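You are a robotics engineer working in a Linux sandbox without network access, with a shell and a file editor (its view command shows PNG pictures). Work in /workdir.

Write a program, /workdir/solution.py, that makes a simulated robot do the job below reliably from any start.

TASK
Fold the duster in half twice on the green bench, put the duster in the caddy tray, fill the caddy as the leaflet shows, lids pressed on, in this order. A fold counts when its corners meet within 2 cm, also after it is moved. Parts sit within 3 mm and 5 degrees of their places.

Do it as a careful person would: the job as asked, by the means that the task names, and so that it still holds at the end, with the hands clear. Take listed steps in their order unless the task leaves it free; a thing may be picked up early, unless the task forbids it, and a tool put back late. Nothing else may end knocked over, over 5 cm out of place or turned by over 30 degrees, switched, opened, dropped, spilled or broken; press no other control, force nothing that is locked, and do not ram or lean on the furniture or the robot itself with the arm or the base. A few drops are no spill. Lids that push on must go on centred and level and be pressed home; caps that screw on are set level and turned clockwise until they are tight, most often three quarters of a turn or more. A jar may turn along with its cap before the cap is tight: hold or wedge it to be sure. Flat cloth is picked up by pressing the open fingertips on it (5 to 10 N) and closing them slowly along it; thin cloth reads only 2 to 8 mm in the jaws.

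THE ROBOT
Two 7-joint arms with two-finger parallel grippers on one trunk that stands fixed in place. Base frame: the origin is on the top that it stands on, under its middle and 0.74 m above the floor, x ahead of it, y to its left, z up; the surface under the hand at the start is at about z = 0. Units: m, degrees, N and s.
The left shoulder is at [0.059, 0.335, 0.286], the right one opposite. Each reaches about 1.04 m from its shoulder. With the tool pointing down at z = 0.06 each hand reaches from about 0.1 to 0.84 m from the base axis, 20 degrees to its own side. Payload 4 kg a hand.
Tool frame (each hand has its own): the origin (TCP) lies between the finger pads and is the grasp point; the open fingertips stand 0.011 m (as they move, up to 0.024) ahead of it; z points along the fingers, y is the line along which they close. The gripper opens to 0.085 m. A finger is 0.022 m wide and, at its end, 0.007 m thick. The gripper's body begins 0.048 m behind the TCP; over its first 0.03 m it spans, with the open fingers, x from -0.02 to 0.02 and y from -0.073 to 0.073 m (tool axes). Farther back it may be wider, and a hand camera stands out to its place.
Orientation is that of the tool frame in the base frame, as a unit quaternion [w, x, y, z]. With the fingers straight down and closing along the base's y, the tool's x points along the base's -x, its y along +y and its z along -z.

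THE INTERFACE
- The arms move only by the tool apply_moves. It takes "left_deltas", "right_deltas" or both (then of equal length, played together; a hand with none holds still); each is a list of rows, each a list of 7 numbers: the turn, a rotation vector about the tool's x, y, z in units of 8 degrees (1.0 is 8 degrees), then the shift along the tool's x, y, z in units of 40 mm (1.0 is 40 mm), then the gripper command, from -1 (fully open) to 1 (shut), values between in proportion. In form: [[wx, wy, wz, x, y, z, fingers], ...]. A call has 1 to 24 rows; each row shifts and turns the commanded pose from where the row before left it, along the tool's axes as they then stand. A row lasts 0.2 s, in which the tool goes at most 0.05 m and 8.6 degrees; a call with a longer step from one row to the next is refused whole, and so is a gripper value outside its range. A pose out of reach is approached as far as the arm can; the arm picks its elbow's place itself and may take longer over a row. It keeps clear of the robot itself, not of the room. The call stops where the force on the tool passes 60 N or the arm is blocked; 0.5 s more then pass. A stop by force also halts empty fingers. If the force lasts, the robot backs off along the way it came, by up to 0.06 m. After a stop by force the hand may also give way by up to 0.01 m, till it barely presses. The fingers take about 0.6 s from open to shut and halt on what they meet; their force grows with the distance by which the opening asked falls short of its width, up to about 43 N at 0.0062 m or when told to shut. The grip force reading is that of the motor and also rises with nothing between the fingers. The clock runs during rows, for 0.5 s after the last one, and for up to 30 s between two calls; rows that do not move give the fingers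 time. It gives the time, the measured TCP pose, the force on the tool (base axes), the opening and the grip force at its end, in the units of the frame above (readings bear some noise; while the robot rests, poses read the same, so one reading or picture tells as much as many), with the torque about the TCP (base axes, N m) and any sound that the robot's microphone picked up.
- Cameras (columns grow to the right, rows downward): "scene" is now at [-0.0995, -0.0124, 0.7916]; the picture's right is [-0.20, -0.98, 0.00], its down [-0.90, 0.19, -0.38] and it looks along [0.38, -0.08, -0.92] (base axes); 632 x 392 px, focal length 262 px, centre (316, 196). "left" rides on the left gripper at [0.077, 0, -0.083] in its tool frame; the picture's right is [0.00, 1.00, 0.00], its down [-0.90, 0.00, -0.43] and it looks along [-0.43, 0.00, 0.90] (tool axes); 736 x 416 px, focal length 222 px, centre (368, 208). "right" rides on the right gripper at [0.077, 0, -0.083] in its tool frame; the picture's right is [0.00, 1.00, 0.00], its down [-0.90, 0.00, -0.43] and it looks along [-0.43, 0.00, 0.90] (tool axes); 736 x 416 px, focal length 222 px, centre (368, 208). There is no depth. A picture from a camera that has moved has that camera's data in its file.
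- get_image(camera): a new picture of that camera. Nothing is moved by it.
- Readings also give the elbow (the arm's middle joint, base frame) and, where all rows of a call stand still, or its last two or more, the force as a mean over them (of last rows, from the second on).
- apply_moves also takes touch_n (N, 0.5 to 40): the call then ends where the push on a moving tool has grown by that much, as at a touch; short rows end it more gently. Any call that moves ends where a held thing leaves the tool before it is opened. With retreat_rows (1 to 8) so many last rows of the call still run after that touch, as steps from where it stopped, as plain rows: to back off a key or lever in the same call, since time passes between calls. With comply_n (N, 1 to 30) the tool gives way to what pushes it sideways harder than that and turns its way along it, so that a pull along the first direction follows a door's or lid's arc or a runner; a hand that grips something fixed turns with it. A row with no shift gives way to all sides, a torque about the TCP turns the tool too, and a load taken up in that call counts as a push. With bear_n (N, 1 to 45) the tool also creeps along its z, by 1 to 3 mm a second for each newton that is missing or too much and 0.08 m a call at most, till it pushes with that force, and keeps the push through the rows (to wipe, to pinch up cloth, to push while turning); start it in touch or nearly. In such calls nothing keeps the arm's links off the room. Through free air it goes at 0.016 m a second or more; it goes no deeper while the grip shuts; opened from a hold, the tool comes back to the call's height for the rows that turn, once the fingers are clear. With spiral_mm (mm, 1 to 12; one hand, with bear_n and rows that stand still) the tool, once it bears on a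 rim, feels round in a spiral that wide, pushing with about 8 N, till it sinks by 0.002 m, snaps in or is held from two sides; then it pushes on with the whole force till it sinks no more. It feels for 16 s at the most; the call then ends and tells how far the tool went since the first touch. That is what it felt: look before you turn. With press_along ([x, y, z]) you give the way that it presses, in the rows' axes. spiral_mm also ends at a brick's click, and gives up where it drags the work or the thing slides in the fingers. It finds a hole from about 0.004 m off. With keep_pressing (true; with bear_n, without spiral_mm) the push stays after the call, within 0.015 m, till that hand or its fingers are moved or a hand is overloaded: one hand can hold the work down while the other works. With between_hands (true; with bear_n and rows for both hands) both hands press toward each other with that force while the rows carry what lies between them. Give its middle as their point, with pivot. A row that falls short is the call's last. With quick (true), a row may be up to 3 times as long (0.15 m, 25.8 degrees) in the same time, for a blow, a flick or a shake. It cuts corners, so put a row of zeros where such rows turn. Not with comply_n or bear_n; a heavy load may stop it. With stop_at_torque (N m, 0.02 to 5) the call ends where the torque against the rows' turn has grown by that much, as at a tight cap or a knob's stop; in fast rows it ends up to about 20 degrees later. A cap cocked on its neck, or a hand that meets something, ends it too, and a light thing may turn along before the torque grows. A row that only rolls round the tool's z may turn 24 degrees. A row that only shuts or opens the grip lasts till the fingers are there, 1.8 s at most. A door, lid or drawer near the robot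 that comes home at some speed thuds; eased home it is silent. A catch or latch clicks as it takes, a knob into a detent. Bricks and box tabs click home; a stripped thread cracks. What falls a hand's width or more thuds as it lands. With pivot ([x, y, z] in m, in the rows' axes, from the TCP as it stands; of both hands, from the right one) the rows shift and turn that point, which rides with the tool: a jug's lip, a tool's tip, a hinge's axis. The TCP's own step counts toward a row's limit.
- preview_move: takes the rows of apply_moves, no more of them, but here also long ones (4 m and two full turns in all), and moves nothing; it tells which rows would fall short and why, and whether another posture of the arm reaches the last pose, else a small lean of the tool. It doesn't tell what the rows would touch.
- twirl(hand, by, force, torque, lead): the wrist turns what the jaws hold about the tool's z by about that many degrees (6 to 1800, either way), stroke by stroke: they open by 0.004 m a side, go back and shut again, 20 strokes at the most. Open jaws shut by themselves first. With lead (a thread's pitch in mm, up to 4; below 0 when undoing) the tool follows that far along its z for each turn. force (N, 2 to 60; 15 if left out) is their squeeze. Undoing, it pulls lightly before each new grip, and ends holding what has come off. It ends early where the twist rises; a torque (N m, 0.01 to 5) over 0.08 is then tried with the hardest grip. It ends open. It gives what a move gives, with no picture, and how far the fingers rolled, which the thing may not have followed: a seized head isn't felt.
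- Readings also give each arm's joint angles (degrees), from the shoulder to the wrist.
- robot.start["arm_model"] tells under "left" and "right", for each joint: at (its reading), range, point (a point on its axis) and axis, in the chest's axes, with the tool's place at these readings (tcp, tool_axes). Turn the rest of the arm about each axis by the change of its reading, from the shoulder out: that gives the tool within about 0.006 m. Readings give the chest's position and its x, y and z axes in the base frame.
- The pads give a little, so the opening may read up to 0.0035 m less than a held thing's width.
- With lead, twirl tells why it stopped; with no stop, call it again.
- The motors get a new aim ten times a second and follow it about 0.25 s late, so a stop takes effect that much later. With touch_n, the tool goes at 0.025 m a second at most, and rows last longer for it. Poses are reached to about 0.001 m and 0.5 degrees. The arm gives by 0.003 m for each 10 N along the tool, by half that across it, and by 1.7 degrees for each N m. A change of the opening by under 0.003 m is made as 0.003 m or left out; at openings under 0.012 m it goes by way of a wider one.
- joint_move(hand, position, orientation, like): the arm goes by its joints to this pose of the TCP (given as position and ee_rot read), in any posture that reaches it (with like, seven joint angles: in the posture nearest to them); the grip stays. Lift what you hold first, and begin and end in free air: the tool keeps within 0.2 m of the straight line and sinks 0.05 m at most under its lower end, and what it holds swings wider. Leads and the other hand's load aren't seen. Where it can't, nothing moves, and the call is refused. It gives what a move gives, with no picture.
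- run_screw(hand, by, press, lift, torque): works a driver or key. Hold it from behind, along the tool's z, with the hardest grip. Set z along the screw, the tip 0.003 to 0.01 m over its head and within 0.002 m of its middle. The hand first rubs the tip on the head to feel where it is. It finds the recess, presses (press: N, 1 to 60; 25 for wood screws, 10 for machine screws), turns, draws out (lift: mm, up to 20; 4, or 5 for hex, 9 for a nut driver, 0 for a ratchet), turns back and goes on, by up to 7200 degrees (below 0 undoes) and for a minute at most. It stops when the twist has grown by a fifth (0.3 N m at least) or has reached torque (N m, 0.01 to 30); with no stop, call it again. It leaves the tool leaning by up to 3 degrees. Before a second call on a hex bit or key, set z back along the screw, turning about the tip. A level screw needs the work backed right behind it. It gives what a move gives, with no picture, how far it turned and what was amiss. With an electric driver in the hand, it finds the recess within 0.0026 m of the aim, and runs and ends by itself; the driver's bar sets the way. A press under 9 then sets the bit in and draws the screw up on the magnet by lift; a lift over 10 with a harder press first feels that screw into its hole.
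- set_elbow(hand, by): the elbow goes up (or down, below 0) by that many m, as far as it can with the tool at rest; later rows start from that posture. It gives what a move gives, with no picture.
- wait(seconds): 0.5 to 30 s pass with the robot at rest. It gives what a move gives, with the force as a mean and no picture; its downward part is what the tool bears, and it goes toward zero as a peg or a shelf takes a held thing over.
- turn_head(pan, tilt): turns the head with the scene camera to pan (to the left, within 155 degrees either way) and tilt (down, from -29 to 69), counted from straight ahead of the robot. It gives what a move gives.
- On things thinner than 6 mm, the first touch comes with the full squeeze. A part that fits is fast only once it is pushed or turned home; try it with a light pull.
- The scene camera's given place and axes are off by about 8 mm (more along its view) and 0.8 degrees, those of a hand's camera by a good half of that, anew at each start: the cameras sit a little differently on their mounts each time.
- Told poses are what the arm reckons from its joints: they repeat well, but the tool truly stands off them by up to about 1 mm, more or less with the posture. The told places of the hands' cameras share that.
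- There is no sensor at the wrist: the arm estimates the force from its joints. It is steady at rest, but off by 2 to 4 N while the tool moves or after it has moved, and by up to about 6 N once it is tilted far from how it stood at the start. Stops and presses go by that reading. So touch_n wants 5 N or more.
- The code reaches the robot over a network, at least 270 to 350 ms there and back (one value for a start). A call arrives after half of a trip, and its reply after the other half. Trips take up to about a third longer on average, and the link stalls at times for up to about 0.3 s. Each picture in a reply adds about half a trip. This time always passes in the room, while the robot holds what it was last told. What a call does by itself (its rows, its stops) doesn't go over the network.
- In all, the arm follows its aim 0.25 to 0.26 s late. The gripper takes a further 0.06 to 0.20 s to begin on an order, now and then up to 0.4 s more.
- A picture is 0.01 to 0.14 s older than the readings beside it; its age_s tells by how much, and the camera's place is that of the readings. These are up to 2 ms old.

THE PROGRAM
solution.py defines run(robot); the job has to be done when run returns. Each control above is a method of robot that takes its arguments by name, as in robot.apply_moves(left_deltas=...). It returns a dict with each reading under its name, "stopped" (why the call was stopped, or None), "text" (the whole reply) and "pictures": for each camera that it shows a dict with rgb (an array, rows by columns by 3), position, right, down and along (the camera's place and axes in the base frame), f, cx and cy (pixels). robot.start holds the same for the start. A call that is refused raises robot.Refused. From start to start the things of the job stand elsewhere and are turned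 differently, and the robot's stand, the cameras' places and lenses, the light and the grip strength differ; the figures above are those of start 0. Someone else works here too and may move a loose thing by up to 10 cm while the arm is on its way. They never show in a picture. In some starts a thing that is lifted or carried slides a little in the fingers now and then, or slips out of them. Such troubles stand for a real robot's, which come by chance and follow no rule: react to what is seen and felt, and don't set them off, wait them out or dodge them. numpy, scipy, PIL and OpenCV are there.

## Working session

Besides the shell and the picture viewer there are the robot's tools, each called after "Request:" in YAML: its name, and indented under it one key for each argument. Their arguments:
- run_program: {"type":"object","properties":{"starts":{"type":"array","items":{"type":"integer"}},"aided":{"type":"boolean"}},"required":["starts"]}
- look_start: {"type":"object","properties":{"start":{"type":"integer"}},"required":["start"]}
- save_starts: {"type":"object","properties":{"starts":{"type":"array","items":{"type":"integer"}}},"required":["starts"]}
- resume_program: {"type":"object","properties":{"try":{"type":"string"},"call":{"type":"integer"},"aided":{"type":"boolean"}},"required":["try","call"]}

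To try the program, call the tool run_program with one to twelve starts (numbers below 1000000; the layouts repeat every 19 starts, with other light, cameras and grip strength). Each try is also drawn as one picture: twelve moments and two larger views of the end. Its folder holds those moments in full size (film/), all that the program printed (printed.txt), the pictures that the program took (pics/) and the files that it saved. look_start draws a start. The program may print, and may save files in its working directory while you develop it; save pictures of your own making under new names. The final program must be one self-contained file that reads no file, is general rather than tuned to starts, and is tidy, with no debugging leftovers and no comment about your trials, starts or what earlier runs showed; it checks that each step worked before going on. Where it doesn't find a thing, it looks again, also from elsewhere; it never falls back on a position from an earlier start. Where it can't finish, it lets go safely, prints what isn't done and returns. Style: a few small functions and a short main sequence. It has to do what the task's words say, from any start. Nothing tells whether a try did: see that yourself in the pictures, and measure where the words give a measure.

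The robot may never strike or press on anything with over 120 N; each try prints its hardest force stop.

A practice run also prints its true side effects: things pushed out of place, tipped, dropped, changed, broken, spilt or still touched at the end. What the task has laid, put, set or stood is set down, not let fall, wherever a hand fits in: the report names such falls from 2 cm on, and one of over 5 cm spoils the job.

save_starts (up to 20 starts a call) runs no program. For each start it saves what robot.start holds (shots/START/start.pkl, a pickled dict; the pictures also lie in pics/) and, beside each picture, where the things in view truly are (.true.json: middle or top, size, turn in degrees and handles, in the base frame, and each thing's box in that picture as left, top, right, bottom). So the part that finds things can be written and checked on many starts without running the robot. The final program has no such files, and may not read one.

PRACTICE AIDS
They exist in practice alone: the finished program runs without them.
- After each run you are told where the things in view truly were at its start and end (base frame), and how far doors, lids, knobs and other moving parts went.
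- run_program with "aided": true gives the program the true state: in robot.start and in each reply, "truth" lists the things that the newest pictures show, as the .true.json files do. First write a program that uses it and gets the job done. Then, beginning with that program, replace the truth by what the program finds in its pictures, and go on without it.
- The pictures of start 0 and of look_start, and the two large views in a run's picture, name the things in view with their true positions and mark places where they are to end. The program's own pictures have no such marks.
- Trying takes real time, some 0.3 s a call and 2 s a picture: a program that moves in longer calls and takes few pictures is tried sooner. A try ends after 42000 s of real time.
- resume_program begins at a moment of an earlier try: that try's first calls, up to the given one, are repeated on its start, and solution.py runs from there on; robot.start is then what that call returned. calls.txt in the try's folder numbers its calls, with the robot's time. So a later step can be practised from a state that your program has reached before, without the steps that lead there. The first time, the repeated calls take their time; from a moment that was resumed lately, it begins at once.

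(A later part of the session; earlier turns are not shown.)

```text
truly, at the end (base frame, m): duster middle [0.387, 0.264, 0.004], its own corners [[0.499, 0.105, 0.001], [0.533, 0.392, 0.012], [0.258, 0.41, 0.001], [0.3, 0.143, 0.001]], 82% lying open; green bench top [0.325, -0.135, 0.0], turned 90.0 degrees; caddy tray top [0.365, -0.078, 0.018], turned 90.0 degrees; polish tin middle [0.2, -0.01, 0.026], turned -90.0 degrees; polish tin middle [0.171, -0.096, 0.026], turned 12.0 degrees; shine brush middle [0.178, -0.351, 0.028], turned -77.0 degrees; polish lid middle [0.2, -0.267, 0.017], turned 90.0 degrees; polish lid middle [0.166, -0.17, 0.017], turned 173.0 degrees; leather coin purse middle [0.355, 0.546, 0.008], turned -4.0 degrees; balm tin middle [0.225, 0.546, 0.008], turned -85.0 degrees; brown mailer right inner wall middle [0.227, 0.642, 0.002], turned to 0.0 degrees (shut 90.0, open 0.0); brown mailer right wall top middle [0.227, 0.681, 0.002], turned to 0.0 degrees (shut 90.0, open 0.0); brown mailer right outer wall middle [0.227, 0.721, 0.002], turned to -0.0 degrees (shut 90.0, open 0.0); brown mailer right back ear middle [0.318, 0.736, 0.002], turned to 0.0 degrees (shut 90.0, open 0.0); care caddy middle [0.365, -0.157, 0.026], turned -90.0 degrees; brown mailer right lid wing middle [0.411, 0.742, 0.002], turned to 0.0 degrees (shut 90.0, open 0.0)
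truly, parts that move: brown mailer right inner wall turns from 90 (shut) to 0 (open) degrees: 0 at the start, 0 to 0 on the way, 0 at the end; brown mailer right wall top turns from 90 (shut) to 0 (open) degrees: 0 at the start, 0 to 0 on the way, 0 at the end; brown mailer right back ear turns from 90 (shut) to 0 (open) degrees: 0 at the start, 0 to 0 on the way, 0 at the end; brown mailer right outer wall turns from 90 (shut) to 0 (open) degrees: -0 at the start, -0 to -0 on the way, -0 at the end; brown mailer right lid wing turns from 90 (shut) to 0 (open) degrees: 0 at the start, 0 to 0 on the way, 0 at the end
duster: stopped in row 4 (left hand): the held thing left the tool; the commanded pose is now the measured one; trying again
duster: stopped in row 5 (left hand): the held thing left the tool; the commanded pose is now the measured one; trying again
duster: stopped in row 5 (right hand): the held thing left the tool; the commanded pose is now the measured one; trying again
Not done: fold the duster and put it in the tray, fill the caddy (the duster is not folded and in the tray).

start 61: the program ran to its end; ended at 622 s after 325 calls; force stops 0; side effects: none; picture: runs/030_start61/film.png
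truly, at the start (base frame, m): duster middle [0.388, 0.344, 0.018], its own corners [[0.303, 0.277, 0.014], [0.295, 0.354, 0.008], [0.446, 0.356, 0.001], [0.433, 0.251, 0.001]], 21% lying open; green bench top [0.375, -0.135, 0.0], turned 90.0 degrees; caddy tray top [0.415, -0.078, 0.018], turned 90.0 degrees; small oil bottle middle [0.364, -0.49, 0.015], turned 2.0 degrees; small cleaner bottle middle [0.482, -0.374, 0.053], turned 83.0 degrees; small cream bottle middle [0.434, -0.481, 0.015], turned -1.0 degrees; polish tin middle [0.222, 0.009, 0.026], turned -70.0 degrees; polish tin middle [0.329, -0.39, 0.026], turned -174.0 degrees; shine brush middle [0.206, -0.412, 0.028], turned 162.0 degrees; polish knob middle [0.495, -0.502, 0.014], turned 0.0 degrees; polish lid middle [0.21, -0.311, 0.017], turned 163.0 degrees; polish lid middle [0.25, -0.181, 0.017], turned 90.0 degrees; care caddy middle [0.415, -0.157, 0.026], turned -90.0 degrees
truly, at the end (base frame, m): duster middle [0.606, 0.261, 0.014], its own corners [[0.525, 0.326, 0.003], [0.548, 0.237, 0.009], [0.597, 0.206, 0.001], [0.575, 0.283, 0.004]], 38% lying open; green bench top [0.375, -0.135, 0.0], turned 90.0 degrees; caddy tray top [0.415, -0.078, 0.018], turned 90.0 degrees; small oil bottle middle [0.364, -0.49, 0.015], turned 2.0 degrees; small cleaner bottle middle [0.482, -0.374, 0.053], turned 83.0 degrees; small cream bottle middle [0.434, -0.481, 0.015], turned -1.0 degrees; polish tin middle [0.222, 0.009, 0.026], turned -70.0 degrees; polish tin middle [0.329, -0.39, 0.026], turned -174.0 degrees; shine brush middle [0.206, -0.412, 0.028], turned 162.0 degrees; polish knob middle [0.495, -0.502, 0.014], turned 0.0 degrees; polish lid middle [0.21, -0.311, 0.017], turned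 163.0 degrees; polish lid middle [0.25, -0.181, 0.017], turned 90.0 degrees; care caddy middle [0.415, -0.157, 0.026], turned -90.0 degrees; caddy board middle [0.365, -0.205, 0.006], turned -90.0 degrees; caddy leaflet middle [0.661, -0.147, 0.133], turned -88.0 degrees; leather coin purse middle [0.405, 0.546, 0.008], turned -4.0 degrees
truly, parts that move: brown mailer right inner wall turns from 90 (shut) to 0 (open) degrees: 0 at the start, 0 to 0 on the way, 0 at the end; brown mailer right wall top turns from 90 (shut) to 0 (open) degrees: 0 at the start, 0 to 0 on the way, 0 at the end; brown mailer right lid wing turns from 90 (shut) to 0 (open) degrees: 0 at the start, 0 to 0 on the way, 0 at the end; brown mailer right front ear turns from 90 (shut) to 0 (open) degrees: -0 at the start, -0 to -0 on the way, -0 at the end
duster: stopped in row 4 (left hand): the held thing left the tool; the commanded pose is now the measured one; trying again
duster: the duster is out of reach; trying again
duster: the duster is out of reach; trying again
duster: the duster is out of reach; trying again
duster: the duster is out of reach; trying again
duster: the duster is out of reach; trying again
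duster: the duster is out of reach; trying again
duster: the duster is out of reach; trying again
duster: the duster is out of reach; trying again
duster: the duster is out of reach; trying again
duster: the duster is out of reach; trying again
duster: the duster is out of reach; trying again
duster: the duster is out of reach; trying again
duster: the duster is out of reach; trying again
duster: the duster is out of reach; trying again
duster: the duster is out of reach; trying again
duster: the duster is out of reach; trying again
duster: the duster is out of reach; trying again
Not done: fold the duster and put it in the tray, fill the caddy (the duster is not folded and in the tray).

start 62: the program ran to its end; ended at 1402 s after 545 calls; force stops 0; side effects: none; picture: runs/030_start62/film.png
truly, at the start (base frame, m): duster middle [0.403, 0.285, 0.016], its own corners [[0.307, 0.26, 0.001], [0.335, 0.347, 0.01], [0.473, 0.258, 0.001], [0.415, 0.185, 0.001]], 25% lying open; green bench top [0.375, -0.185, 0.0], turned 90.0 degrees; caddy tray top [0.415, -0.128, 0.018], turned 90.0 degrees; small oil bottle middle [0.269, -0.388, 0.053], turned 101.0 degrees; small cleaner bottle middle [0.571, -0.509, 0.015], turned -112.0 degrees; small cream bottle middle [0.47, -0.549, 0.015], turned -179.0 degrees; polish tin middle [0.208, -0.05, 0.026], turned -23.0 degrees; polish tin middle [0.192, -0.128, 0.021], turned -96.0 degrees; shine brush middle [0.194, -0.45, 0.025], turned 162.0 degrees; polish knob middle [0.315, -0.553, 0.014], turned -170.0 degrees; polish lid middle [0.228, -0.31, 0.017], turned 36.0 degrees; polish lid middle [0.25, -0.231, 0.017], turned 90.0 degrees; caddy leaflet middle [0.666, -0.244, 0.133], turned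 -91.0 degrees; care caddy middle [0.415, -0.207, 0.026], turned -90.0 degrees; caddy board middle [0.365, -0.255, 0.006], turned -90.0 degrees
truly, at the end (base frame, m): duster middle [0.503, 0.262, 0.007], its own corners [[0.596, 0.4, 0.006], [0.447, 0.397, 0.001], [0.352, 0.143, 0.009], [0.613, 0.128, 0.007]], 65% lying open; green bench top [0.375, -0.185, 0.0], turned 90.0 degrees; caddy tray top [0.415, -0.128, 0.018], turned 90.0 degrees; small oil bottle middle [0.269, -0.388, 0.053], turned 101.0 degrees; small cleaner bottle middle [0.571, -0.509, 0.015], turned -112.0 degrees; small cream bottle middle [0.47, -0.549, 0.015], turned -179.0 degrees; polish tin middle [0.208, -0.05, 0.026], turned -23.0 degrees; polish tin middle [0.192, -0.128, 0.021], turned -96.0 degrees; shine brush middle [0.194, -0.45, 0.025], turned 162.0 degrees; polish lid middle [0.228, -0.31, 0.017], turned 36.0 degrees; polish lid middle [0.25, -0.231, 0.017], turned 90.0 degrees; leather coin purse middle [0.405, 0.496, 0.008], turned -4.0 degrees; balm tin middle [0.275, 0.496, 0.008], turned -85.0 degrees; brown mailer right lid wing middle [0.461, 0.692, 0.002], turned to 0.0 degrees (shut 90.0, open 0.0); brown mailer right inner wall middle [0.277, 0.592, 0.002], turned to 0.0 degrees (shut 90.0, open 0.0); brown mailer right back ear middle [0.368, 0.686, 0.002], turned to 0.0 degrees (shut 90.0, open 0.0)
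truly, parts that move: brown mailer right inner wall turns from 90 (shut) to 0 (open) degrees: 0 at the start, 0 to 0 on the way, 0 at the end; brown mailer right outer wall turns from 90 (shut) to 0 (open) degrees: -0 at the start, -0 to -0 on the way, -0 at the end; brown mailer right wall top turns from 90 (shut) to 0 (open) degrees: 0 at the start, 0 to 0 on the way, 0 at the end; brown mailer right lid wing turns from 90 (shut) to 0 (open) degrees: 0 at the start, 0 to 0 on the way, 0 at the end; brown mailer right back ear turns from 90 (shut) to 0 (open) degrees: 0 at the start, 0 to 0 on the way, 0 at the end
duster: the fingers closed on nothing; trying again
duster: stopped in row 4 (left hand): the held thing left the tool; the commanded pose is now the measured one; trying again
Not done: fold the duster and put it in the tray, fill the caddy (the duster is not folded and in the tray).

start 63: the program ran to its end; ended at 969 s after 416 calls; force stops 0; side effects: none; picture: runs/030_start63/film.png
truly, at the start (base frame, m): duster middle [0.351, 0.312, 0.018], its own corners [[0.27, 0.253, 0.003], [0.262, 0.338, 0.017], [0.457, 0.339, 0.001], [0.426, 0.237, 0.001]], 25% lying open; green bench top [0.375, -0.185, 0.0], turned 90.0 degrees; caddy tray top [0.415, -0.128, 0.018], turned 90.0 degrees; small oil bottle middle [0.218, -0.531, 0.015], turned 0.0 degrees; small cleaner bottle middle [0.213, -0.439, 0.053], turned -131.0 degrees; small cream bottle middle [0.378, -0.417, 0.053], turned -77.0 degrees; polish tin middle [0.216, -0.031, 0.026], turned -171.0 degrees; polish tin middle [0.275, -0.105, 0.026], turned -167.0 degrees; shine brush middle [0.443, -0.52, 0.014], turned 6.0 degrees; polish knob middle [0.312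, -0.48, 0.035], turned 154.0 degrees; polish lid middle [0.24, -0.338, 0.017], turned 67.0 degrees; polish lid middle [0.2, -0.24, 0.015], turned 103.0 degrees; care caddy middle [0.415, -0.207, 0.026], turned -90.0 degrees; caddy board middle [0.365, -0.255, 0.006], turned -90.0 degrees; caddy leaflet middle [0.652, -0.183, 0.133], turned -89.0 degrees
truly, at the end (base frame, m): duster middle [0.621, 0.217, 0.015], its own corners [[0.649, 0.159, 0.019], [0.547, 0.14, 0.001], [0.576, 0.142, 0.001], [0.554, 0.319, 0.009]], 29% lying open; green bench top [0.375, -0.185, 0.0], turned 90.0 degrees; caddy tray top [0.415, -0.128, 0.018], turned 90.0 degrees; small oil bottle middle [0.218, -0.531, 0.015], turned 0.0 degrees; small cleaner bottle middle [0.213, -0.439, 0.053], turned -131.0 degrees; small cream bottle middle [0.378, -0.417, 0.053], turned -77.0 degrees; polish tin middle [0.216, -0.031, 0.026], turned -171.0 degrees; polish tin middle [0.275, -0.105, 0.026], turned -167.0 degrees; shine brush middle [0.443, -0.52, 0.014], turned 6.0 degrees; polish knob middle [0.312, -0.48, 0.035], turned 154.0 degrees; polish lid middle [0.24, -0.338, 0.017], turned 67.0 degrees; polish lid middle [0.2, -0.24, 0.015], turned 103.0 degrees; care caddy middle [0.415, -0.207, 0.026], turned -90.0 degrees; caddy board middle [0.365, -0.255, 0.006], turned -90.0 degrees; caddy leaflet middle [0.652, -0.183, 0.133], turned -89.0 degrees; leather coin purse middle [0.405, 0.496, 0.008], turned -4.0 degrees
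truly, parts that move: brown mailer right inner wall turns from 90 (shut) to 0 (open) degrees: 0 at the start, 0 to 0 on the way, 0 at the end; brown mailer right wall top turns from 90 (shut) to 0 (open) degrees: 0 at the start, 0 to 0 on the way, 0 at the end; brown mailer right outer wall turns from 90 (shut) to 0 (open) degrees: -0 at the start, -0 to -0 on the way, -0 at the end; brown mailer right front ear turns from 90 (shut) to 0 (open) degrees: -0 at the start, -0 to -0 on the way, -0 at the end
duster: stopped in row 4 (left hand): the held thing left the tool; the commanded pose is now the measured one; trying again
duster: the fingers closed on nothing; trying again
duster: the fingers closed on nothing; trying again
duster: the fingers closed on nothing; trying again
duster: the fingers closed on nothing; trying again
duster: the duster is out of reach; trying again
duster: the duster is out of reach; trying again
duster: the duster is out of reach; trying again
duster: the duster is out of reach; trying again
duster: the duster is out of reach; trying again
Not done: fold the duster and put it in the tray, fill the caddy (the duster is not folded and in the tray).

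start 64: the program ran to its end; ended at 1475 s after 613 calls; force stops 0; side effects: none; picture: runs/030_start64/film.png
truly, at the start (base frame, m): duster middle [0.412, 0.358, 0.016], its own corners [[0.336, 0.303, 0.001], [0.322, 0.392, 0.011], [0.486, 0.348, 0.001], [0.445, 0.264, 0.001]], 25% lying open; green bench top [0.375, -0.085, 0.0], turned 90.0 degrees; caddy tray top [0.415, -0.028, 0.018], turned 90.0 degrees; small oil bottle middle [0.386, -0.407, 0.041], turned -50.0 degrees; small cleaner bottle middle [0.522, -0.345, 0.053], turned -94.0 degrees; small cream bottle middle [0.327, -0.431, 0.015], turned 0.0 degrees; polish tin middle [0.231, 0.093, 0.021], turned -31.0 degrees; polish tin middle [0.213, -0.015, 0.026], turned -40.0 degrees; shine brush middle [0.209, -0.311, 0.028], turned 47.0 degrees; polish knob middle [0.218, -0.386, 0.035], turned -31.0 degrees; polish lid middle [0.25, -0.217, 0.017], turned 90.0 degrees; polish lid middle [0.25, -0.131, 0.017], turned 90.0 degrees; care caddy middle [0.415, -0.107, 0.026], turned -90.0 degrees; caddy board middle [0.365, -0.155, 0.006], turned -90.0 degrees; caddy leaflet middle [0.648, -0.083, 0.133], turned -92.0 degrees
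truly, at the end (base frame, m): duster middle [0.344, 0.214, 0.006], its own corners [[0.29, 0.291, 0.002], [0.285, 0.278, 0.011], [0.269, 0.283, 0.001], [0.272, 0.279, 0.001]], 26% lying open; green bench top [0.375, -0.085, 0.0], turned 90.0 degrees; caddy tray top [0.415, -0.028, 0.018], turned 90.0 degrees; small cream bottle middle [0.327, -0.431, 0.015], turned 0.0 degrees; polish tin middle [0.231, 0.093, 0.021], turned -31.0 degrees; polish tin middle [0.213, -0.015, 0.026], turned -40.0 degrees; shine brush middle [0.209, -0.311, 0.028], turned 47.0 degrees; polish knob middle [0.218, -0.386, 0.035], turned -31.0 degrees; polish lid middle [0.25, -0.217, 0.017], turned 90.0 degrees; polish lid middle [0.25, -0.131, 0.017], turned 90.0 degrees; care caddy middle [0.415, -0.107, 0.026], turned -90.0 degrees; caddy leaflet middle [0.648, -0.083, 0.133], turned -92.0 degrees; caddy board middle [0.365, -0.155, 0.006], turned -90.0 degrees; balm tin middle [0.275, 0.596, 0.008], turned -85.0 degrees
truly, parts that move: brown mailer right inner wall turns from 90 (shut) to 0 (open) degrees: 0 at the start, 0 to 0 on the way, 0 at the end; brown mailer right lid wing turns from 90 (shut) to 0 (open) degrees: 0 at the start, 0 to 0 on the way, 0 at the end; brown mailer right wall top turns from 90 (shut) to 0 (open) degrees: 0 at the start, 0 to 0 on the way, 0 at the end
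duster: stopped in row 5 (right hand): the held thing left the tool; the commanded pose is now the measured one; trying again
duster: the fingers closed on nothing; trying again
duster: stopped in row 4 (left hand): the held thing left the tool; the commanded pose is now the measured one; trying again
duster: the duster is not in the fingers; trying again
duster: stopped in row 5 (left hand): the held thing left the tool; the commanded pose is now the measured one; trying again
Not done: fold the duster and put it in the tray, fill the caddy (the duster is not folded and in the tray).

start 65: the program ran to its end; ended at 1162 s after 499 calls; force stops 0; side effects: none; picture: runs/030_start65/film.png
truly, at the start (base frame, m): duster middle [0.329, 0.331, 0.017], its own corners [[0.239, 0.271, 0.006], [0.24, 0.351, 0.009], [0.41, 0.35, 0.001], [0.349, 0.234, 0.001]], 25% lying open; green bench top [0.375, -0.185, 0.0], turned 90.0 degrees; caddy tray top [0.415, -0.128, 0.018], turned 90.0 degrees; small oil bottle middle [0.452, -0.418, 0.053], turned -179.0 degrees; small cleaner bottle middle [0.504, -0.44, 0.053], turned -78.0 degrees; small cream bottle middle [0.315, -0.532, 0.015], turned -176.0 degrees; polish tin middle [0.256, -0.041, 0.026], turned -117.0 degrees; polish tin middle [0.25, -0.145, 0.026], turned -90.0 degrees; polish knob middle [0.373, -0.43, 0.035], turned 89.0 degrees; polish lid middle [0.221, -0.317, 0.017], turned -162.0 degrees; polish lid middle [0.214, -0.237, 0.017], turned 175.0 degrees; care caddy middle [0.415, -0.207, 0.026], turned -90.0 degrees; caddy board middle [0.365, -0.255, 0.006], turned -90.0 degrees; caddy leaflet middle [0.675, -0.188, 0.133], turned -90.0 degrees
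truly, at the end (base frame, m): duster middle [0.36, 0.227, 0.01], its own corners [[0.288, 0.098, 0.003], [0.284, 0.105, 0.008], [0.262, 0.371, 0.002], [0.509, 0.264, 0.001]], 49% lying open; green bench top [0.375, -0.185, 0.0], turned 90.0 degrees; caddy tray top [0.415, -0.128, 0.018], turned 90.0 degrees; polish tin middle [0.256, -0.041, 0.026], turned -117.0 degrees; polish tin middle [0.25, -0.145, 0.026], turned -90.0 degrees; shine brush middle [0.165, -0.433, 0.014], turned 77.0 degrees; polish knob middle [0.373, -0.43, 0.035], turned 89.0 degrees; polish lid middle [0.221, -0.317, 0.017], turned -162.0 degrees; polish lid middle [0.214, -0.237, 0.017], turned 175.0 degrees; balm tin middle [0.275, 0.496, 0.008], turned -85.0 degrees; leather coin purse middle [0.405, 0.496, 0.008], turned -4.0 degrees; brown mailer right inner wall middle [0.277, 0.592, 0.002], turned to 0.0 degrees (shut 90.0, open 0.0); brown mailer right wall top middle [0.277, 0.631, 0.002], turned to 0.0 degrees (shut 90.0, open 0.0); brown mailer right outer wall middle [0.277, 0.671, 0.002], turned to -0.0 degrees (shut 90.0, open 0.0); brown mailer right back ear middle [0.368, 0.686, 0.002], turned to 0.0 degrees (shut 90.0, open 0.0); care caddy middle [0.415, -0.207, 0.026], turned -90.0 degrees
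truly, parts that move: brown mailer right inner wall turns from 90 (shut) to 0 (open) degrees: 0 at the start, 0 to 0 on the way, 0 at the end; brown mailer right wall top turns from 90 (shut) to 0 (open) degrees: 0 at the start, 0 to 0 on the way, 0 at the end; brown mailer right front ear turns from 90 (shut) to 0 (open) degrees: -0 at the start, -0 to -0 on the way, -0 at the end; brown mailer right lid wing turns from 90 (shut) to 0 (open) degrees: 0 at the start, 0 to 0 on the way, 0 at the end; brown mailer right outer wall turns from 90 (shut) to 0 (open) degrees: -0 at the start, -0 to -0 on the way, -0 at the end; brown mailer right back ear turns from 90 (shut) to 0 (open) degrees: 0 at the start, 0 to 0 on the way, 0 at the end
duster: stopped in row 4 (left hand): the held thing left the tool; the commanded pose is now the measured one; trying again
duster: the fingers closed on nothing; trying again
duster: the fingers closed on nothing; trying again
duster: the fingers closed on nothing; trying again
duster: the fingers closed on nothing; trying again
duster: the fingers closed on nothing; trying again
duster: the fingers closed on nothing; trying again
duster: the fingers closed on nothing; trying again
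duster: the fingers closed on nothing; trying again
Not done: fold the duster and put it in the tray, fill the caddy (the duster is not folded and in the tray).

start 67: the program ran to its end; ended at 1245 s after 497 calls; force stops 0; side effects: none; picture: runs/030_start67/film.png
truly, at the start (base frame, m): duster middle [0.441, 0.405, 0.019], its own corners [[0.345, 0.358, 0.005], [0.352, 0.431, 0.021], [0.513, 0.407, 0.001], [0.47, 0.313, 0.001]], 22% lying open; green bench top [0.375, -0.085, 0.0], turned 90.0 degrees; caddy tray top [0.415, -0.028, 0.018], turned 90.0 degrees; small oil bottle middle [0.475, -0.448, 0.015], turned -1.0 degrees; small cleaner bottle middle [0.471, -0.32, 0.053], turned -169.0 degrees; small cream bottle middle [0.401, -0.351, 0.053], turned 106.0 degrees; polish tin middle [0.228, 0.046, 0.026], turned 33.0 degrees; polish tin middle [0.195, -0.053, 0.022], turned -79.0 degrees; shine brush middle [0.222, -0.296, 0.028], turned 14.0 degrees; polish knob middle [0.265, -0.365, 0.035], turned 45.0 degrees; polish lid middle [0.199, -0.215, 0.015], turned -52.0 degrees; polish lid middle [0.208, -0.129, 0.017], turned -83.0 degrees; care caddy middle [0.415, -0.107, 0.026], turned -90.0 degrees; caddy board middle [0.365, -0.155, 0.006], turned -90.0 degrees; caddy leaflet middle [0.66, -0.137, 0.133], turned -85.0 degrees
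truly, at the end (base frame, m): duster middle [0.403, 0.351, 0.012], its own corners [[0.586, 0.39, 0.01], [0.404, 0.376, 0.001], [0.278, 0.227, 0.001], [0.4, 0.351, 0.002]], 36% lying open; green bench top [0.375, -0.085, 0.0], turned 90.0 degrees; caddy tray top [0.415, -0.028, 0.018], turned 90.0 degrees; small cleaner bottle middle [0.471, -0.32, 0.053], turned -169.0 degrees; small cream bottle middle [0.401, -0.351, 0.053], turned 106.0 degrees; polish tin middle [0.228, 0.046, 0.026], turned 33.0 degrees; polish tin middle [0.195, -0.053, 0.022], turned -79.0 degrees; shine brush middle [0.222, -0.296, 0.028], turned 14.0 degrees; polish knob middle [0.265, -0.365, 0.035], turned 45.0 degrees; polish lid middle [0.199, -0.215, 0.015], turned -52.0 degrees; polish lid middle [0.208, -0.129, 0.017], turned -83.0 degrees; balm tin middle [0.275, 0.596, 0.008], turned -85.0 degrees; leather coin purse middle [0.405, 0.596, 0.008], turned -4.0 degrees; brown mailer right inner wall middle [0.277, 0.692, 0.002], turned to 0.0 degrees (shut 90.0, open 0.0); care caddy middle [0.415, -0.107, 0.026], turned -90.0 degrees; brown mailer right wall top middle [0.277, 0.731, 0.002], turned to 0.0 degrees (shut 90.0, open 0.0)
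truly, parts that move: brown mailer right inner wall turns from 90 (shut) to 0 (open) degrees: 0 at the start, 0 to 0 on the way, 0 at the end; brown mailer right wall top turns from 90 (shut) to 0 (open) degrees: 0 at the start, 0 to 0 on the way, 0 at the end; brown mailer right lid wing turns from 90 (shut) to 0 (open) degrees: 0 at the start, 0 to 0 on the way, 0 at the end
duster: the fingers closed on nothing; trying again
duster: the fingers closed on nothing; trying again
duster: stopped in row 4 (left hand): the held thing left the tool; the commanded pose is now the measured one; trying again
duster: the fingers closed on nothing; trying again
duster: stopped in row 4 (left hand): the held thing left the tool; the commanded pose is now the measured one; trying again
duster: the fingers closed on nothing; trying again
duster: stopped in row 4 (left hand): the held thing left the tool; the commanded pose is now the measured one; trying again
Not done: fold the duster and put it in the tray, fill the caddy (the duster is not folded and in the tray).

start 73: the program ran to its end; ended at 543 s after 239 calls; force stops 0; side effects: none; picture: runs/030_start73/film.png
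truly, at the start (base frame, m): duster middle [0.372, 0.397, 0.021], its own corners [[0.32, 0.367, 0.001], [0.292, 0.436, 0.003], [0.402, 0.368, 0.029], [0.413, 0.305, 0.001]], 20% lying open; green bench top [0.375, -0.085, 0.0], turned 90.0 degrees; caddy tray top [0.415, -0.028, 0.018], turned 90.0 degrees; small oil bottle middle [0.309, -0.325, 0.053], turned 101.0 degrees; small cleaner bottle middle [0.486, -0.442, 0.015], turned -179.0 degrees; small cream bottle middle [0.36, -0.345, 0.053], turned -90.0 degrees; polish tin middle [0.196, 0.053, 0.023], turned 125.0 degrees; polish tin middle [0.25, -0.045, 0.026], turned -90.0 degrees; shine brush middle [0.206, -0.399, 0.025], turned 26.0 degrees; polish knob middle [0.363, -0.438, 0.014], turned -10.0 degrees; polish lid middle [0.25, -0.217, 0.017], turned 90.0 degrees; polish lid middle [0.226, -0.139, 0.017], turned -116.0 degrees; care caddy middle [0.415, -0.107, 0.026], turned -90.0 degrees; caddy leaflet middle [0.663, -0.095, 0.133], turned -87.0 degrees; caddy board middle [0.365, -0.155, 0.006], turned -90.0 degrees
truly, at the end (base frame, m): duster middle [0.421, -0.02, 0.022], its own corners [[0.358, 0.059, 0.02], [0.355, 0.054, 0.021], [0.363, 0.054, 0.023], [0.368, 0.063, 0.019]], 27% lying open; green bench top [0.375, -0.085, 0.0], turned 90.0 degrees; caddy tray top [0.415, -0.028, 0.018], turned 90.0 degrees; small oil bottle middle [0.309, -0.325, 0.053], turned 101.0 degrees; small cleaner bottle middle [0.486, -0.442, 0.015], turned -179.0 degrees; small cream bottle middle [0.36, -0.345, 0.053], turned -90.0 degrees; polish tin middle [0.196, 0.053, 0.023], turned 125.0 degrees; polish tin middle [0.25, -0.045, 0.026], turned -90.0 degrees; shine brush middle [0.206, -0.399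, 0.025], turned 26.0 degrees; polish knob middle [0.363, -0.438, 0.014], turned -10.0 degrees; polish lid middle [0.25, -0.217, 0.017], turned 90.0 degrees; polish lid middle [0.226, -0.139, 0.017], turned -116.0 degrees; care caddy middle [0.415, -0.107, 0.026], turned -90.0 degrees; caddy board middle [0.365, -0.155, 0.006], turned -90.0 degrees; caddy leaflet middle [0.663, -0.095, 0.133], turned -87.0 degrees
truly, parts that move: brown mailer right inner wall turns from 90 (shut) to 0 (open) degrees: 0 at the start, 0 to 0 on the way, 0 at the end; brown mailer right outer wall turns from 90 (shut) to 0 (open) degrees: -0 at the start, -0 to -0 on the way, -0 at the end; brown mailer right wall top turns from 90 (shut) to 0 (open) degrees: 0 at the start, 0 to 0 on the way, 0 at the end
duster: the fingers closed on nothing; trying again
duster: the fingers closed on nothing; trying again
The duster lies folded in the tray and the caddy is filled.

start 75: the program ran to its end; ended at 1386 s after 583 calls; force stops 0; side effects: none; picture: runs/030_start75/film.png
truly, at the start (base frame, m): duster middle [0.341, 0.354, 0.02], its own corners [[0.29, 0.325, 0.001], [0.259, 0.388, 0.008], [0.353, 0.327, 0.05], [0.395, 0.26, 0.001]], 20% lying open; green bench top [0.375, -0.135, 0.0], turned 90.0 degrees; caddy tray top [0.415, -0.078, 0.018], turned 90.0 degrees; small oil bottle middle [0.391, -0.481, 0.015], turned 0.0 degrees; small cleaner bottle middle [0.509, -0.429, 0.053], turned -2.0 degrees; small cream bottle middle [0.413, -0.37, 0.053], turned 23.0 degrees; polish tin middle [0.219, -0.016, 0.026], turned 172.0 degrees; polish tin middle [0.211, -0.095, 0.026], turned 57.0 degrees; shine brush middle [0.2, -0.347, 0.027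], turned -177.0 degrees; polish knob middle [0.297, -0.395, 0.035], turned -90.0 degrees; polish lid middle [0.25, -0.267, 0.017], turned 90.0 degrees; polish lid middle [0.207, -0.188, 0.017], turned 166.0 degrees; care caddy middle [0.415, -0.157, 0.026], turned -90.0 degrees; caddy leaflet middle [0.671, -0.203, 0.133], turned -87.0 degrees; caddy board middle [0.365, -0.205, 0.006], turned -90.0 degrees
truly, at the end (base frame, m): duster middle [0.571, 0.295, 0.013], its own corners [[0.407, 0.305, 0.005], [0.538, 0.346, 0.023], [0.635, 0.231, 0.009], [0.485, 0.254, 0.021]], 34% lying open; green bench top [0.375, -0.135, 0.0], turned 90.0 degrees; caddy tray top [0.415, -0.078, 0.018], turned 90.0 degrees; small oil bottle middle [0.391, -0.481, 0.015], turned 0.0 degrees; small cleaner bottle middle [0.509, -0.429, 0.053], turned -2.0 degrees; small cream bottle middle [0.413, -0.37, 0.053], turned 23.0 degrees; polish tin middle [0.219, -0.016, 0.026], turned 172.0 degrees; polish tin middle [0.211, -0.095, 0.026], turned 57.0 degrees; shine brush middle [0.2, -0.347, 0.027], turned -177.0 degrees; polish knob middle [0.297, -0.395, 0.035], turned -90.0 degrees; polish lid middle [0.25, -0.267, 0.017], turned 90.0 degrees; polish lid middle [0.207, -0.188, 0.017], turned 166.0 degrees; care caddy middle [0.415, -0.157, 0.026], turned -90.0 degrees; caddy board middle [0.365, -0.205, 0.006], turned -90.0 degrees; caddy leaflet middle [0.671, -0.203, 0.133], turned -87.0 degrees; leather coin purse middle [0.405, 0.546, 0.008], turned -4.0 degrees
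truly, parts that move: brown mailer right inner wall turns from 90 (shut) to 0 (open) degrees: 0 at the start, 0 to 0 on the way, 0 at the end; brown mailer right lid wing turns from 90 (shut) to 0 (open) degrees: 0 at the start, 0 to 0 on the way, 0 at the end; brown mailer right outer wall turns from 90 (shut) to 0 (open) degrees: -0 at the start, -0 to -0 on the way, -0 at the end; brown mailer right wall top turns from 90 (shut) to 0 (open) degrees: 0 at the start, 0 to 0 on the way, 0 at the end
duster: stopped in row 4 (left hand): the held thing left the tool; the commanded pose is now the measured one; trying again
duster: stopped in row 4 (right hand): the held thing left the tool; the commanded pose is now the measured one; trying again
duster: stopped in row 4 (right hand): the held thing left the tool; the commanded pose is now the measured one; trying again
duster: stopped in row 4 (left hand): the held thing left the tool; the commanded pose is now the measured one; trying again
Not done: fold the duster and put it in the tray, fill the caddy (the duster is not folded and in the tray).
```

```bash
cd /workdir && sed -i "s/elif l.startswith(('TROUBLE','END','CRASH')): out.append('!'+' '.join(l.split()\[2:6\]))/elif l.startswith(('TROUBLE','END','CRASH')): out.append('!'+('slip' if 'left the tool' in l else 'empty' if 'nothing' in l else ' '.join(l.split()[2:6])))/; s/if g else o\[1\]\[1:\] if o and o\[1\]\[0\]=='0' else o\[1\] if o else ''))/if g else o[1][1:] if o and o[1][0]=='0' else o[1] if o else '')+(h[1] if (h:=re.search(r'\\\\] ([h-]+)$',l)) else ''))/" dev/seq.py && python3 dev/seq.py 030 | sed -E 's/( [0-9]+:[.0-9]+ !duster is out of)+/ !far/; s/noroom/n/g' | cut -c1-520
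```

```text
57 30:.25 d 44:.58 S-[59,22] 72:.84hhhh 95:L2g[7,6] 128:L4g15 RESET c !empty 143:L4g16 162:L4g11
58 36:.2 c H[72] !far !duster is not folded
59 32:.25 d 47:.58 S-[29,29] !slip 79:.84-hhhh 103:L2g[5,6] 136:L4g14 RESET c !empty 151:L4g13 170:L4g17
60 33:.23 H[35] 51:.37 s15-[32,38] !slip 88:.67 S+[32,28] 117:.9hhhh S-[21,28] 145:.84hhh-h 172:L2g[5,4] regripl 214:L4g31 RESET H[21] 232:.42 s8-[35,21] !slip 269:.38 s9-[49,105] !slip 302:.34 c H[21] 319:.47 S-[24,32] 349:.68 S-[21,73] 379:.71 s21+[24,46] 406:.87hh- S+[35,24] 436:.84hhh nh S+[28,24] 467:.88-hh nh s21-[28,21] 494:.94hhh S+[24,38] 522:.87hhh S+[46,32] 551:.83hhh na nh s21-[35,24] 579:.83hhh S+[28,28] 606:.86hh nh s22-[28,24] 633:.86-hh nh s23-[32,24] !duster is not folded
61 32:.21 c H[24] 50:.38 c H[41] 67:.69 H[24] 86:.43 s18-[68,24] !slip 117:.64 H[53] !far !duster is not folded
62 35:.25 H[56] 53:.36 c H[20] 70:.49 !empty 86:.49 H[23] 105:.39 s10+[36,20] 137:.38 H[20] 154:.35 c H[40] 173:.26 H[52] 191:.3 c H[20] 210:.35 c H[29] 226:.35 c H[29] 242:.36 H[16] 260:.5 s10-[23,23] 288:.68 s11-[29,23] 317:.7 s21-[20,40] !slip 350:.9h-- s23-[20,85] 378:.85hh-h S-[20,52] 407:.85hh- S+[23,32] 435:.85hhh S+[72,23] 463:.75 S+[52,64] 491:.68 S+[36,85] 519:.68 S+[23,23] !duster is not folded
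63 31:.25 d 45:.57 S-[25,25] !slip 77:.88hhhh 101:L2g[2,4] 134:L4g14 RESET c H[15] 151:.47 c H[25] 168:.5 H[53] 187:.43 H[20] 206:.32 c !empty 221:.32 c !empty 236:.32 c !empty 251:.32 c !empty 266:.32 c H[20] 283:.37 H[35] 302:.42 H[60] 321:.39 H[25] 340:.41 H[53] !far !duster is not folded
64 33:.25 d 48:.52 S-[32,24] 76:.82hhhh 101:L2g[5,5] 134:L4g12 RESET s10-[53,56] !slip 167:.48 c !empty 182:L2g[9,44] RESET nh s10-[56,83] !slip 216:L2g[11,43] regripl 257:.29 s10-[27,20] 289:.57 s9-[48,68] 318:.52 c H[15] 336:.31 nh c H[24] 353:.56 H[12] !duster is not in 375:.23 c H[48] 393:.3 s9-[68,20] !slip 429:.47 na s9-[68,56] 459:.48 c H[20] 476:.6 s12-[15,24] 504:.67 na s23+[41,24] 533:.82hhhh S-[48,24] 560:.88hhhh 583:L2g[10,7] !duster is not folded
65 30:.25 d 44:.57 S-[24,24] !slip 77:.89-hhh S+[24,24] 104:.87hhhh 128:L2g[5,3] 161:L4g12 RESET c H[21] 178:.4 H[28] 197:.37 na c H[53] 221:.34 c !empty 237:.34 c !empty 252:.34 c !empty 267:.34 c !empty 282:.34 c !empty 297:.34 c !empty 312:.34 c !empty 328:.34 c !empty 344:.34 c H[77] 364:.45 s9-[28,28] 392:.63 S-[28,77] 422:.77 445:L2g[13,6] RESET S-[38,63] 473:.4 S-[105,105] !duster is not folded
67 33:.22 c H[19] 51:.51 s9-[24,89] 79:.55 c !empty 94:.57 na s9-[84,51] 125:.55 c H[19] 142:.46 H[19] 161:.5 c !empty 176:.5 c H[16] 193:.45 s8-[43,24] !slip 225:.49 c H[16] 242:.4 H[24] 260:.26 !empty 275:.27 H[73] 293:.4 H[35] 311:.38 s9-[65,27] !slip 343:.53 s8-[59,27] 372:.53 c H[16] 389:.38 H[35] 407:.41 nh c !empty 421:.41 H[19] 439:.36 s8-[51,19] !slip 471:.31 s8-[67,19] !duster is not folded
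73 33:.2 d 48:.41 na nh c !empty 64:.41 S+[19,65] 93:.52 s19-[19,23] 120:.75 S+[23,23] 148:.8 172:L2g[3,2] 205:L4g15 RESET c !empty 220:L4g14 239:L4g16
75 29:.2 c H[48] 48:.42 c H[24] 65:.48 s12-[71,31] !slip 99:.6 S+[48,24] 128:.72 S+[61,44] 157:.76 S+[24,41] !slip 190:.81h-hhh 214:L2g[10,4] 247:L4g55 RESET s10-[44,54] 276:.46 S-[24,48] !slip 309:.43 S-[27,95] 337:.8 S+[44,44] 364:.82hhh- S+[105,48] 392:.76 S+[99,41] !slip 424:.73 448:.54 s23-[20,41] 476:.54 c H[17] 494:.37 nh c H[17] 511:.41 H[44] 530:.35 c H[20] 547:.45 H[31] 566:.28 H[51] !duster is not folded
```

```bash
cd /workdir && python3 dev/t_at.py 030 5 57:72 59:79 63:77 64:76 65:77,104 60:145,406,436,467 && python3 -c "
import cv2; im=cv2.imread('/workdir/v/a.png'); cv2.imwrite('/workdir/v/a.png',cv2.resize(im,None,fx=.8,fy=.8,interpolation=cv2.INTER_AREA))"; for s in 57 64 63; do dev/lg.sh 030 $s 150 | grep -E "^ *(up|down|opened|drawn|TROUB)" | head -4; done
```

```text
    up 0.150 0.244 -1 58 [0.0022,0.0022] [[26,-267,251],[-4,16,253],[-20,26,52],[23,-256,46]]
    down 61 [0.0022,0.0022] [[-5,-269,1],[-30,11,3],[191,52,1],[223,-240,1]]
    opened 63 [0.0459,0.0459] [[-23,-263,1],[-47,5,3],[219,35,1],[220,-259,1]]
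    drawn 65 [0.0466,0.0462] [[-24,-262,1],[-44,2,3],[242,15,1],[216,-276,1]]
    up 0.150 0.244 -1 62 [0.0024,0.0024] [[17,-268,255],[-15,20,257],[-24,28,64],[20,-257,58]]
    down 65 [0.0024,0.0024] [[1,-269,2],[-30,17,5],[187,44,1],[210,-248,1]]
    opened 67 [0.0452,0.0456] [[-22,-263,1],[-39,17,1],[212,40,1],[221,-255,1]]
    drawn 69 [0.0452,0.0461] [[-22,-262,1],[-35,18,1],[218,38,1],[221,-258,1]]
    up 0.150 0.244 -1 59 [0.0025,0.0025] [[26,-269,253],[-4,18,254],[-15,19,48],[28,-261,45]]
    down 62 [0.0025,0.0025] [[-6,-269,1],[-30,12,1],[195,48,1],[222,-246,1]]
    opened 64 [0.0465,0.046] [[-22,-264,1],[-46,11,1],[214,52,1],[241,-242,1]]
    drawn 66 [0.046,0.0465] [[-22,-262,1],[-43,13,1],[220,52,1],[244,-242,1]]
```

View /workdir/v/a.png

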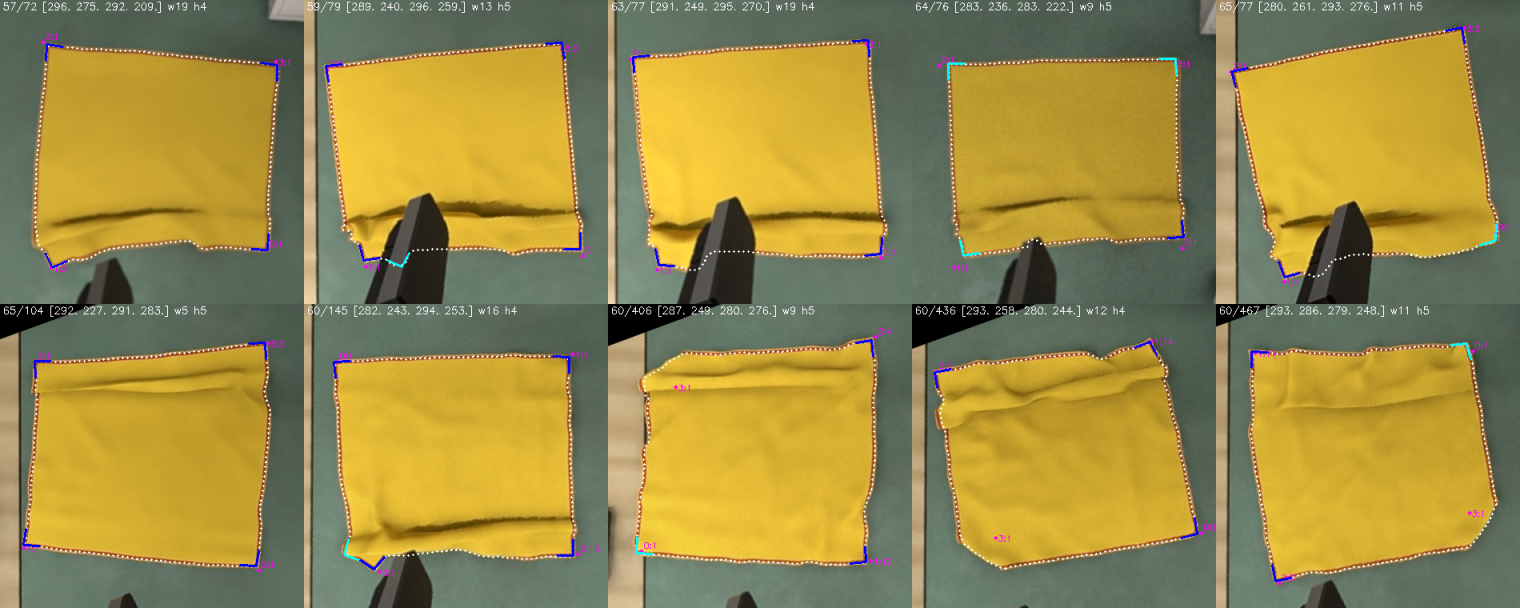

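```bash
cd /workdir && python3 dev/t_at.py 030 5 61:50,67,86 62:70,154,210 63:151,206 67:51,142 && python3 -c "
import cv2; im=cv2.imread('/workdir/v/a.png'); cv2.imwrite('/workdir/v/a.png',cv2.resize(im,None,fx=.8,fy=.8,interpolation=cv2.INTER_AREA))"; for s in 61 62 63 67; do dev/lg.sh 030 $s 150 | grep -E "^ *(hanging)" | head -3; done
```

```text
    hanging 40 [0.0024] [[71,51,190],[-46,44,93],[31,-14,284],[12,16,389]]
    hanging 57 [0.002] [[46,-32,204],[-13,-5,385],[-31,17,183],[16,-21,68]]
    hanging 76 [0.0024] [[-10,-33,152],[-12,77,59],[11,-51,195],[0,-13,434]]
    hanging 43 [0.0023] [[23,39,195],[-37,44,154],[53,2,278],[-5,-35,319]]
    hanging 60 [0.002] [[6,-79,203],[-34,7,402],[-18,29,197],[57,8,96]]
    hanging 95 [0.002] [[-66,-39,304],[65,37,130],[-81,10,160],[35,9,312]]
    hanging 141 [0.0008] [[-24,-37,390],[-36,5,155],[31,-63,57],[2,-54,175]]
    hanging 158 [0.0025] [[17,19,190],[-15,3,401],[-59,-34,183],[-3,17,56]]
    hanging 177 [0.002] [[-10,23,233],[27,60,88],[6,50,147],[-30,-1,400]]
    hanging 41 [0.0019] [[16,-70,133],[-23,52,109],[54,-16,330],[18,-9,336]]
    hanging 132 [0.0019] [[26,-36,176],[-31,-4,392],[-62,6,196],[49,7,74]]
    hanging 151 [0.0019] [[-25,-71,177],[18,72,65],[-22,-47,205],[-11,-10,418]]
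```

View /workdir/v/a.png

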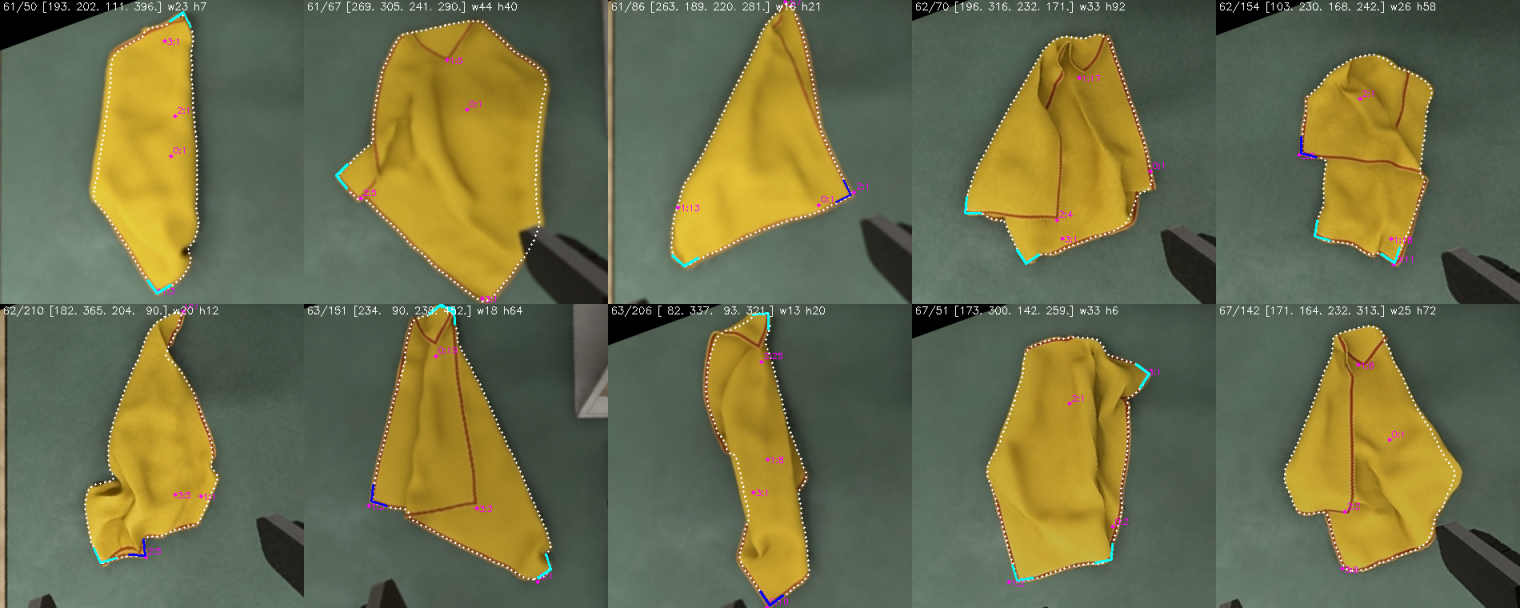

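```bash
cd /workdir && dev/lg.sh 030 60 170 | awk '/VIEW 172/{on=1} on{print} /VIEW 214/{exit}' | grep -v agree; dev/lg.sh 030 75 170 | awk '/VIEW 190/{on=1} on{print} /VIEW 247/{exit}'| grep -v agree; python3 dev/t_press.py 030 | cut -c1-200
```

```text
VIEW 172 t 426 L 2 [381,441] [149,297,148,292] bl [2,5,5,1] w 2 hem 8 open 0.52 GAP [5,4] z[3,9,13,4]
  leans [6,9]
  shut 185 [(0.0032,9)]
  shut 191 [(0.0028,5)]
ACT regripl
  shut 199 [(0.0038,6)]
    pinched 200 [0.0038,0.0032] [[75,105,3],[-105,-74,10],[-100,-61,11],[63,98,4]]
    hung 203 [0.0038,0.0032] [[8,17,26],[-13,13,28],[-19,24,48],[16,22,43]]
    laid 205 [0.0038,0.0032] [[-134,23,1],[-134,22,10],[-116,34,13],[-108,32,1]]
VIEW 214 t 531 L 4 [323,322] [142,162,148,151] bl [1,11,6,4] w 3 hem 15 open 0.26 GAP 31 [[-17,-10,1],[-18,-12,11],[0,0,14],[9,-1,1]]
VIEW 190 t 451 L None [478,454] [294,254,288,218] bl [4,2,4,14] w 15 hem 8 open 0.81 off [3,1,8,28] z[1,4,2,1] h-hhh
  leans [-3,11]
  shut 200 [(0.0024,3),(0.0024,11)]
    pinched 201 [0.0024,0.0024] [[-82,-291,1],[-133,1,4],[105,33,2],[124,-234,1]]
    hung 204 [0.0024,0.0024] [[-207,-176,27],[-9,39,36],[5,28,31],[-183,-195,25]]
    laid 206 [0.0024,0.0024] [[-287,-98,2],[-77,109,6],[-69,109,1],[-283,-98,1]]
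VIEW 214 t 502 L 2 [383,443] [147,300,149,290] bl [0,5,7,1] w 2 hem 8 open 0.52 GAP [10,4] z[2,6,1,1]
  leans [4,8]
  shut 226 [(0.0054,8)]
  shut 232 [(0.0041,4)]
    pinched 233 [0.0041,0.0051] [[-111,-79,2],[57,97,11],[75,108,1],[-108,-81,1]]
    hung 236 [0.0037,0.0051] [[-12,23,35],[21,25,50],[6,23,27],[0,13,27]]
    laid 238 [0.0037,0.0048] [[-129,31,3],[-80,21,1],[-131,33,1],[-134,25,2]]
VIEW 247 t 583 L 4 [345,321] [151,153,149,151] bl [4,5,6,2] w 5 hem 13 open 0.26 GAP 55 [[2,-2,3],[51,-11,1],[0,0,1],[-4,-8,3]]
030_start57 F7.109292015503179 z0 4.3 z 1.5 1.5 f0 2.2 f 7.0 w 5.6 r 3.7 dt 9.8
030_start59 F5 z0 4.1 z 1.8 1.8 f0 -0.5 f 4.9 w 5.2 r 3.1 dt 8.9
030_start60 F5.557573435402256 z0 4.4 z 1.3 1.3 f0 0.5 f 5.3 w 2.8 r 3.2 dt 9.2 | F8.696431255635584 z0 3.9 z 1.6 1.6 f0 0.7 f 8.3 w 3.8 r 3.2 dt 9.4
030_start63 F5.601656167019319 z0 4.0 z 1.5 1.5 f0 0.7 f 5.4 w 5.5 r 6.0 dt 9.2
030_start64 F5 z0 4.8 z 1.6 1.6 f0 -2.4 f 4.5 w 5.3 r 4.4 dt 8.5 | F5 z0 3.5 z 1.7 1.7 f0 -1.4 f 5.4 w 2.4 r 6.5 dt 5.0
030_start65 F7.779209809591228 z0 3.7 z 1.6 1.6 f0 2.8 f 8.4 w 4.6 r 6.3 dt 4.3
030_start73 F6.336084851141245 z0 3.3 z 1.6 1.6 f0 1.2 f 8.1 w 6.5 r 2.7 dt 9.9
030_start75 F5.059223227225027 z0 4.8 z 3.4 3.4 f0 0.1 f 5.3 w 4.1 r 5.1 dt 4.3
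```

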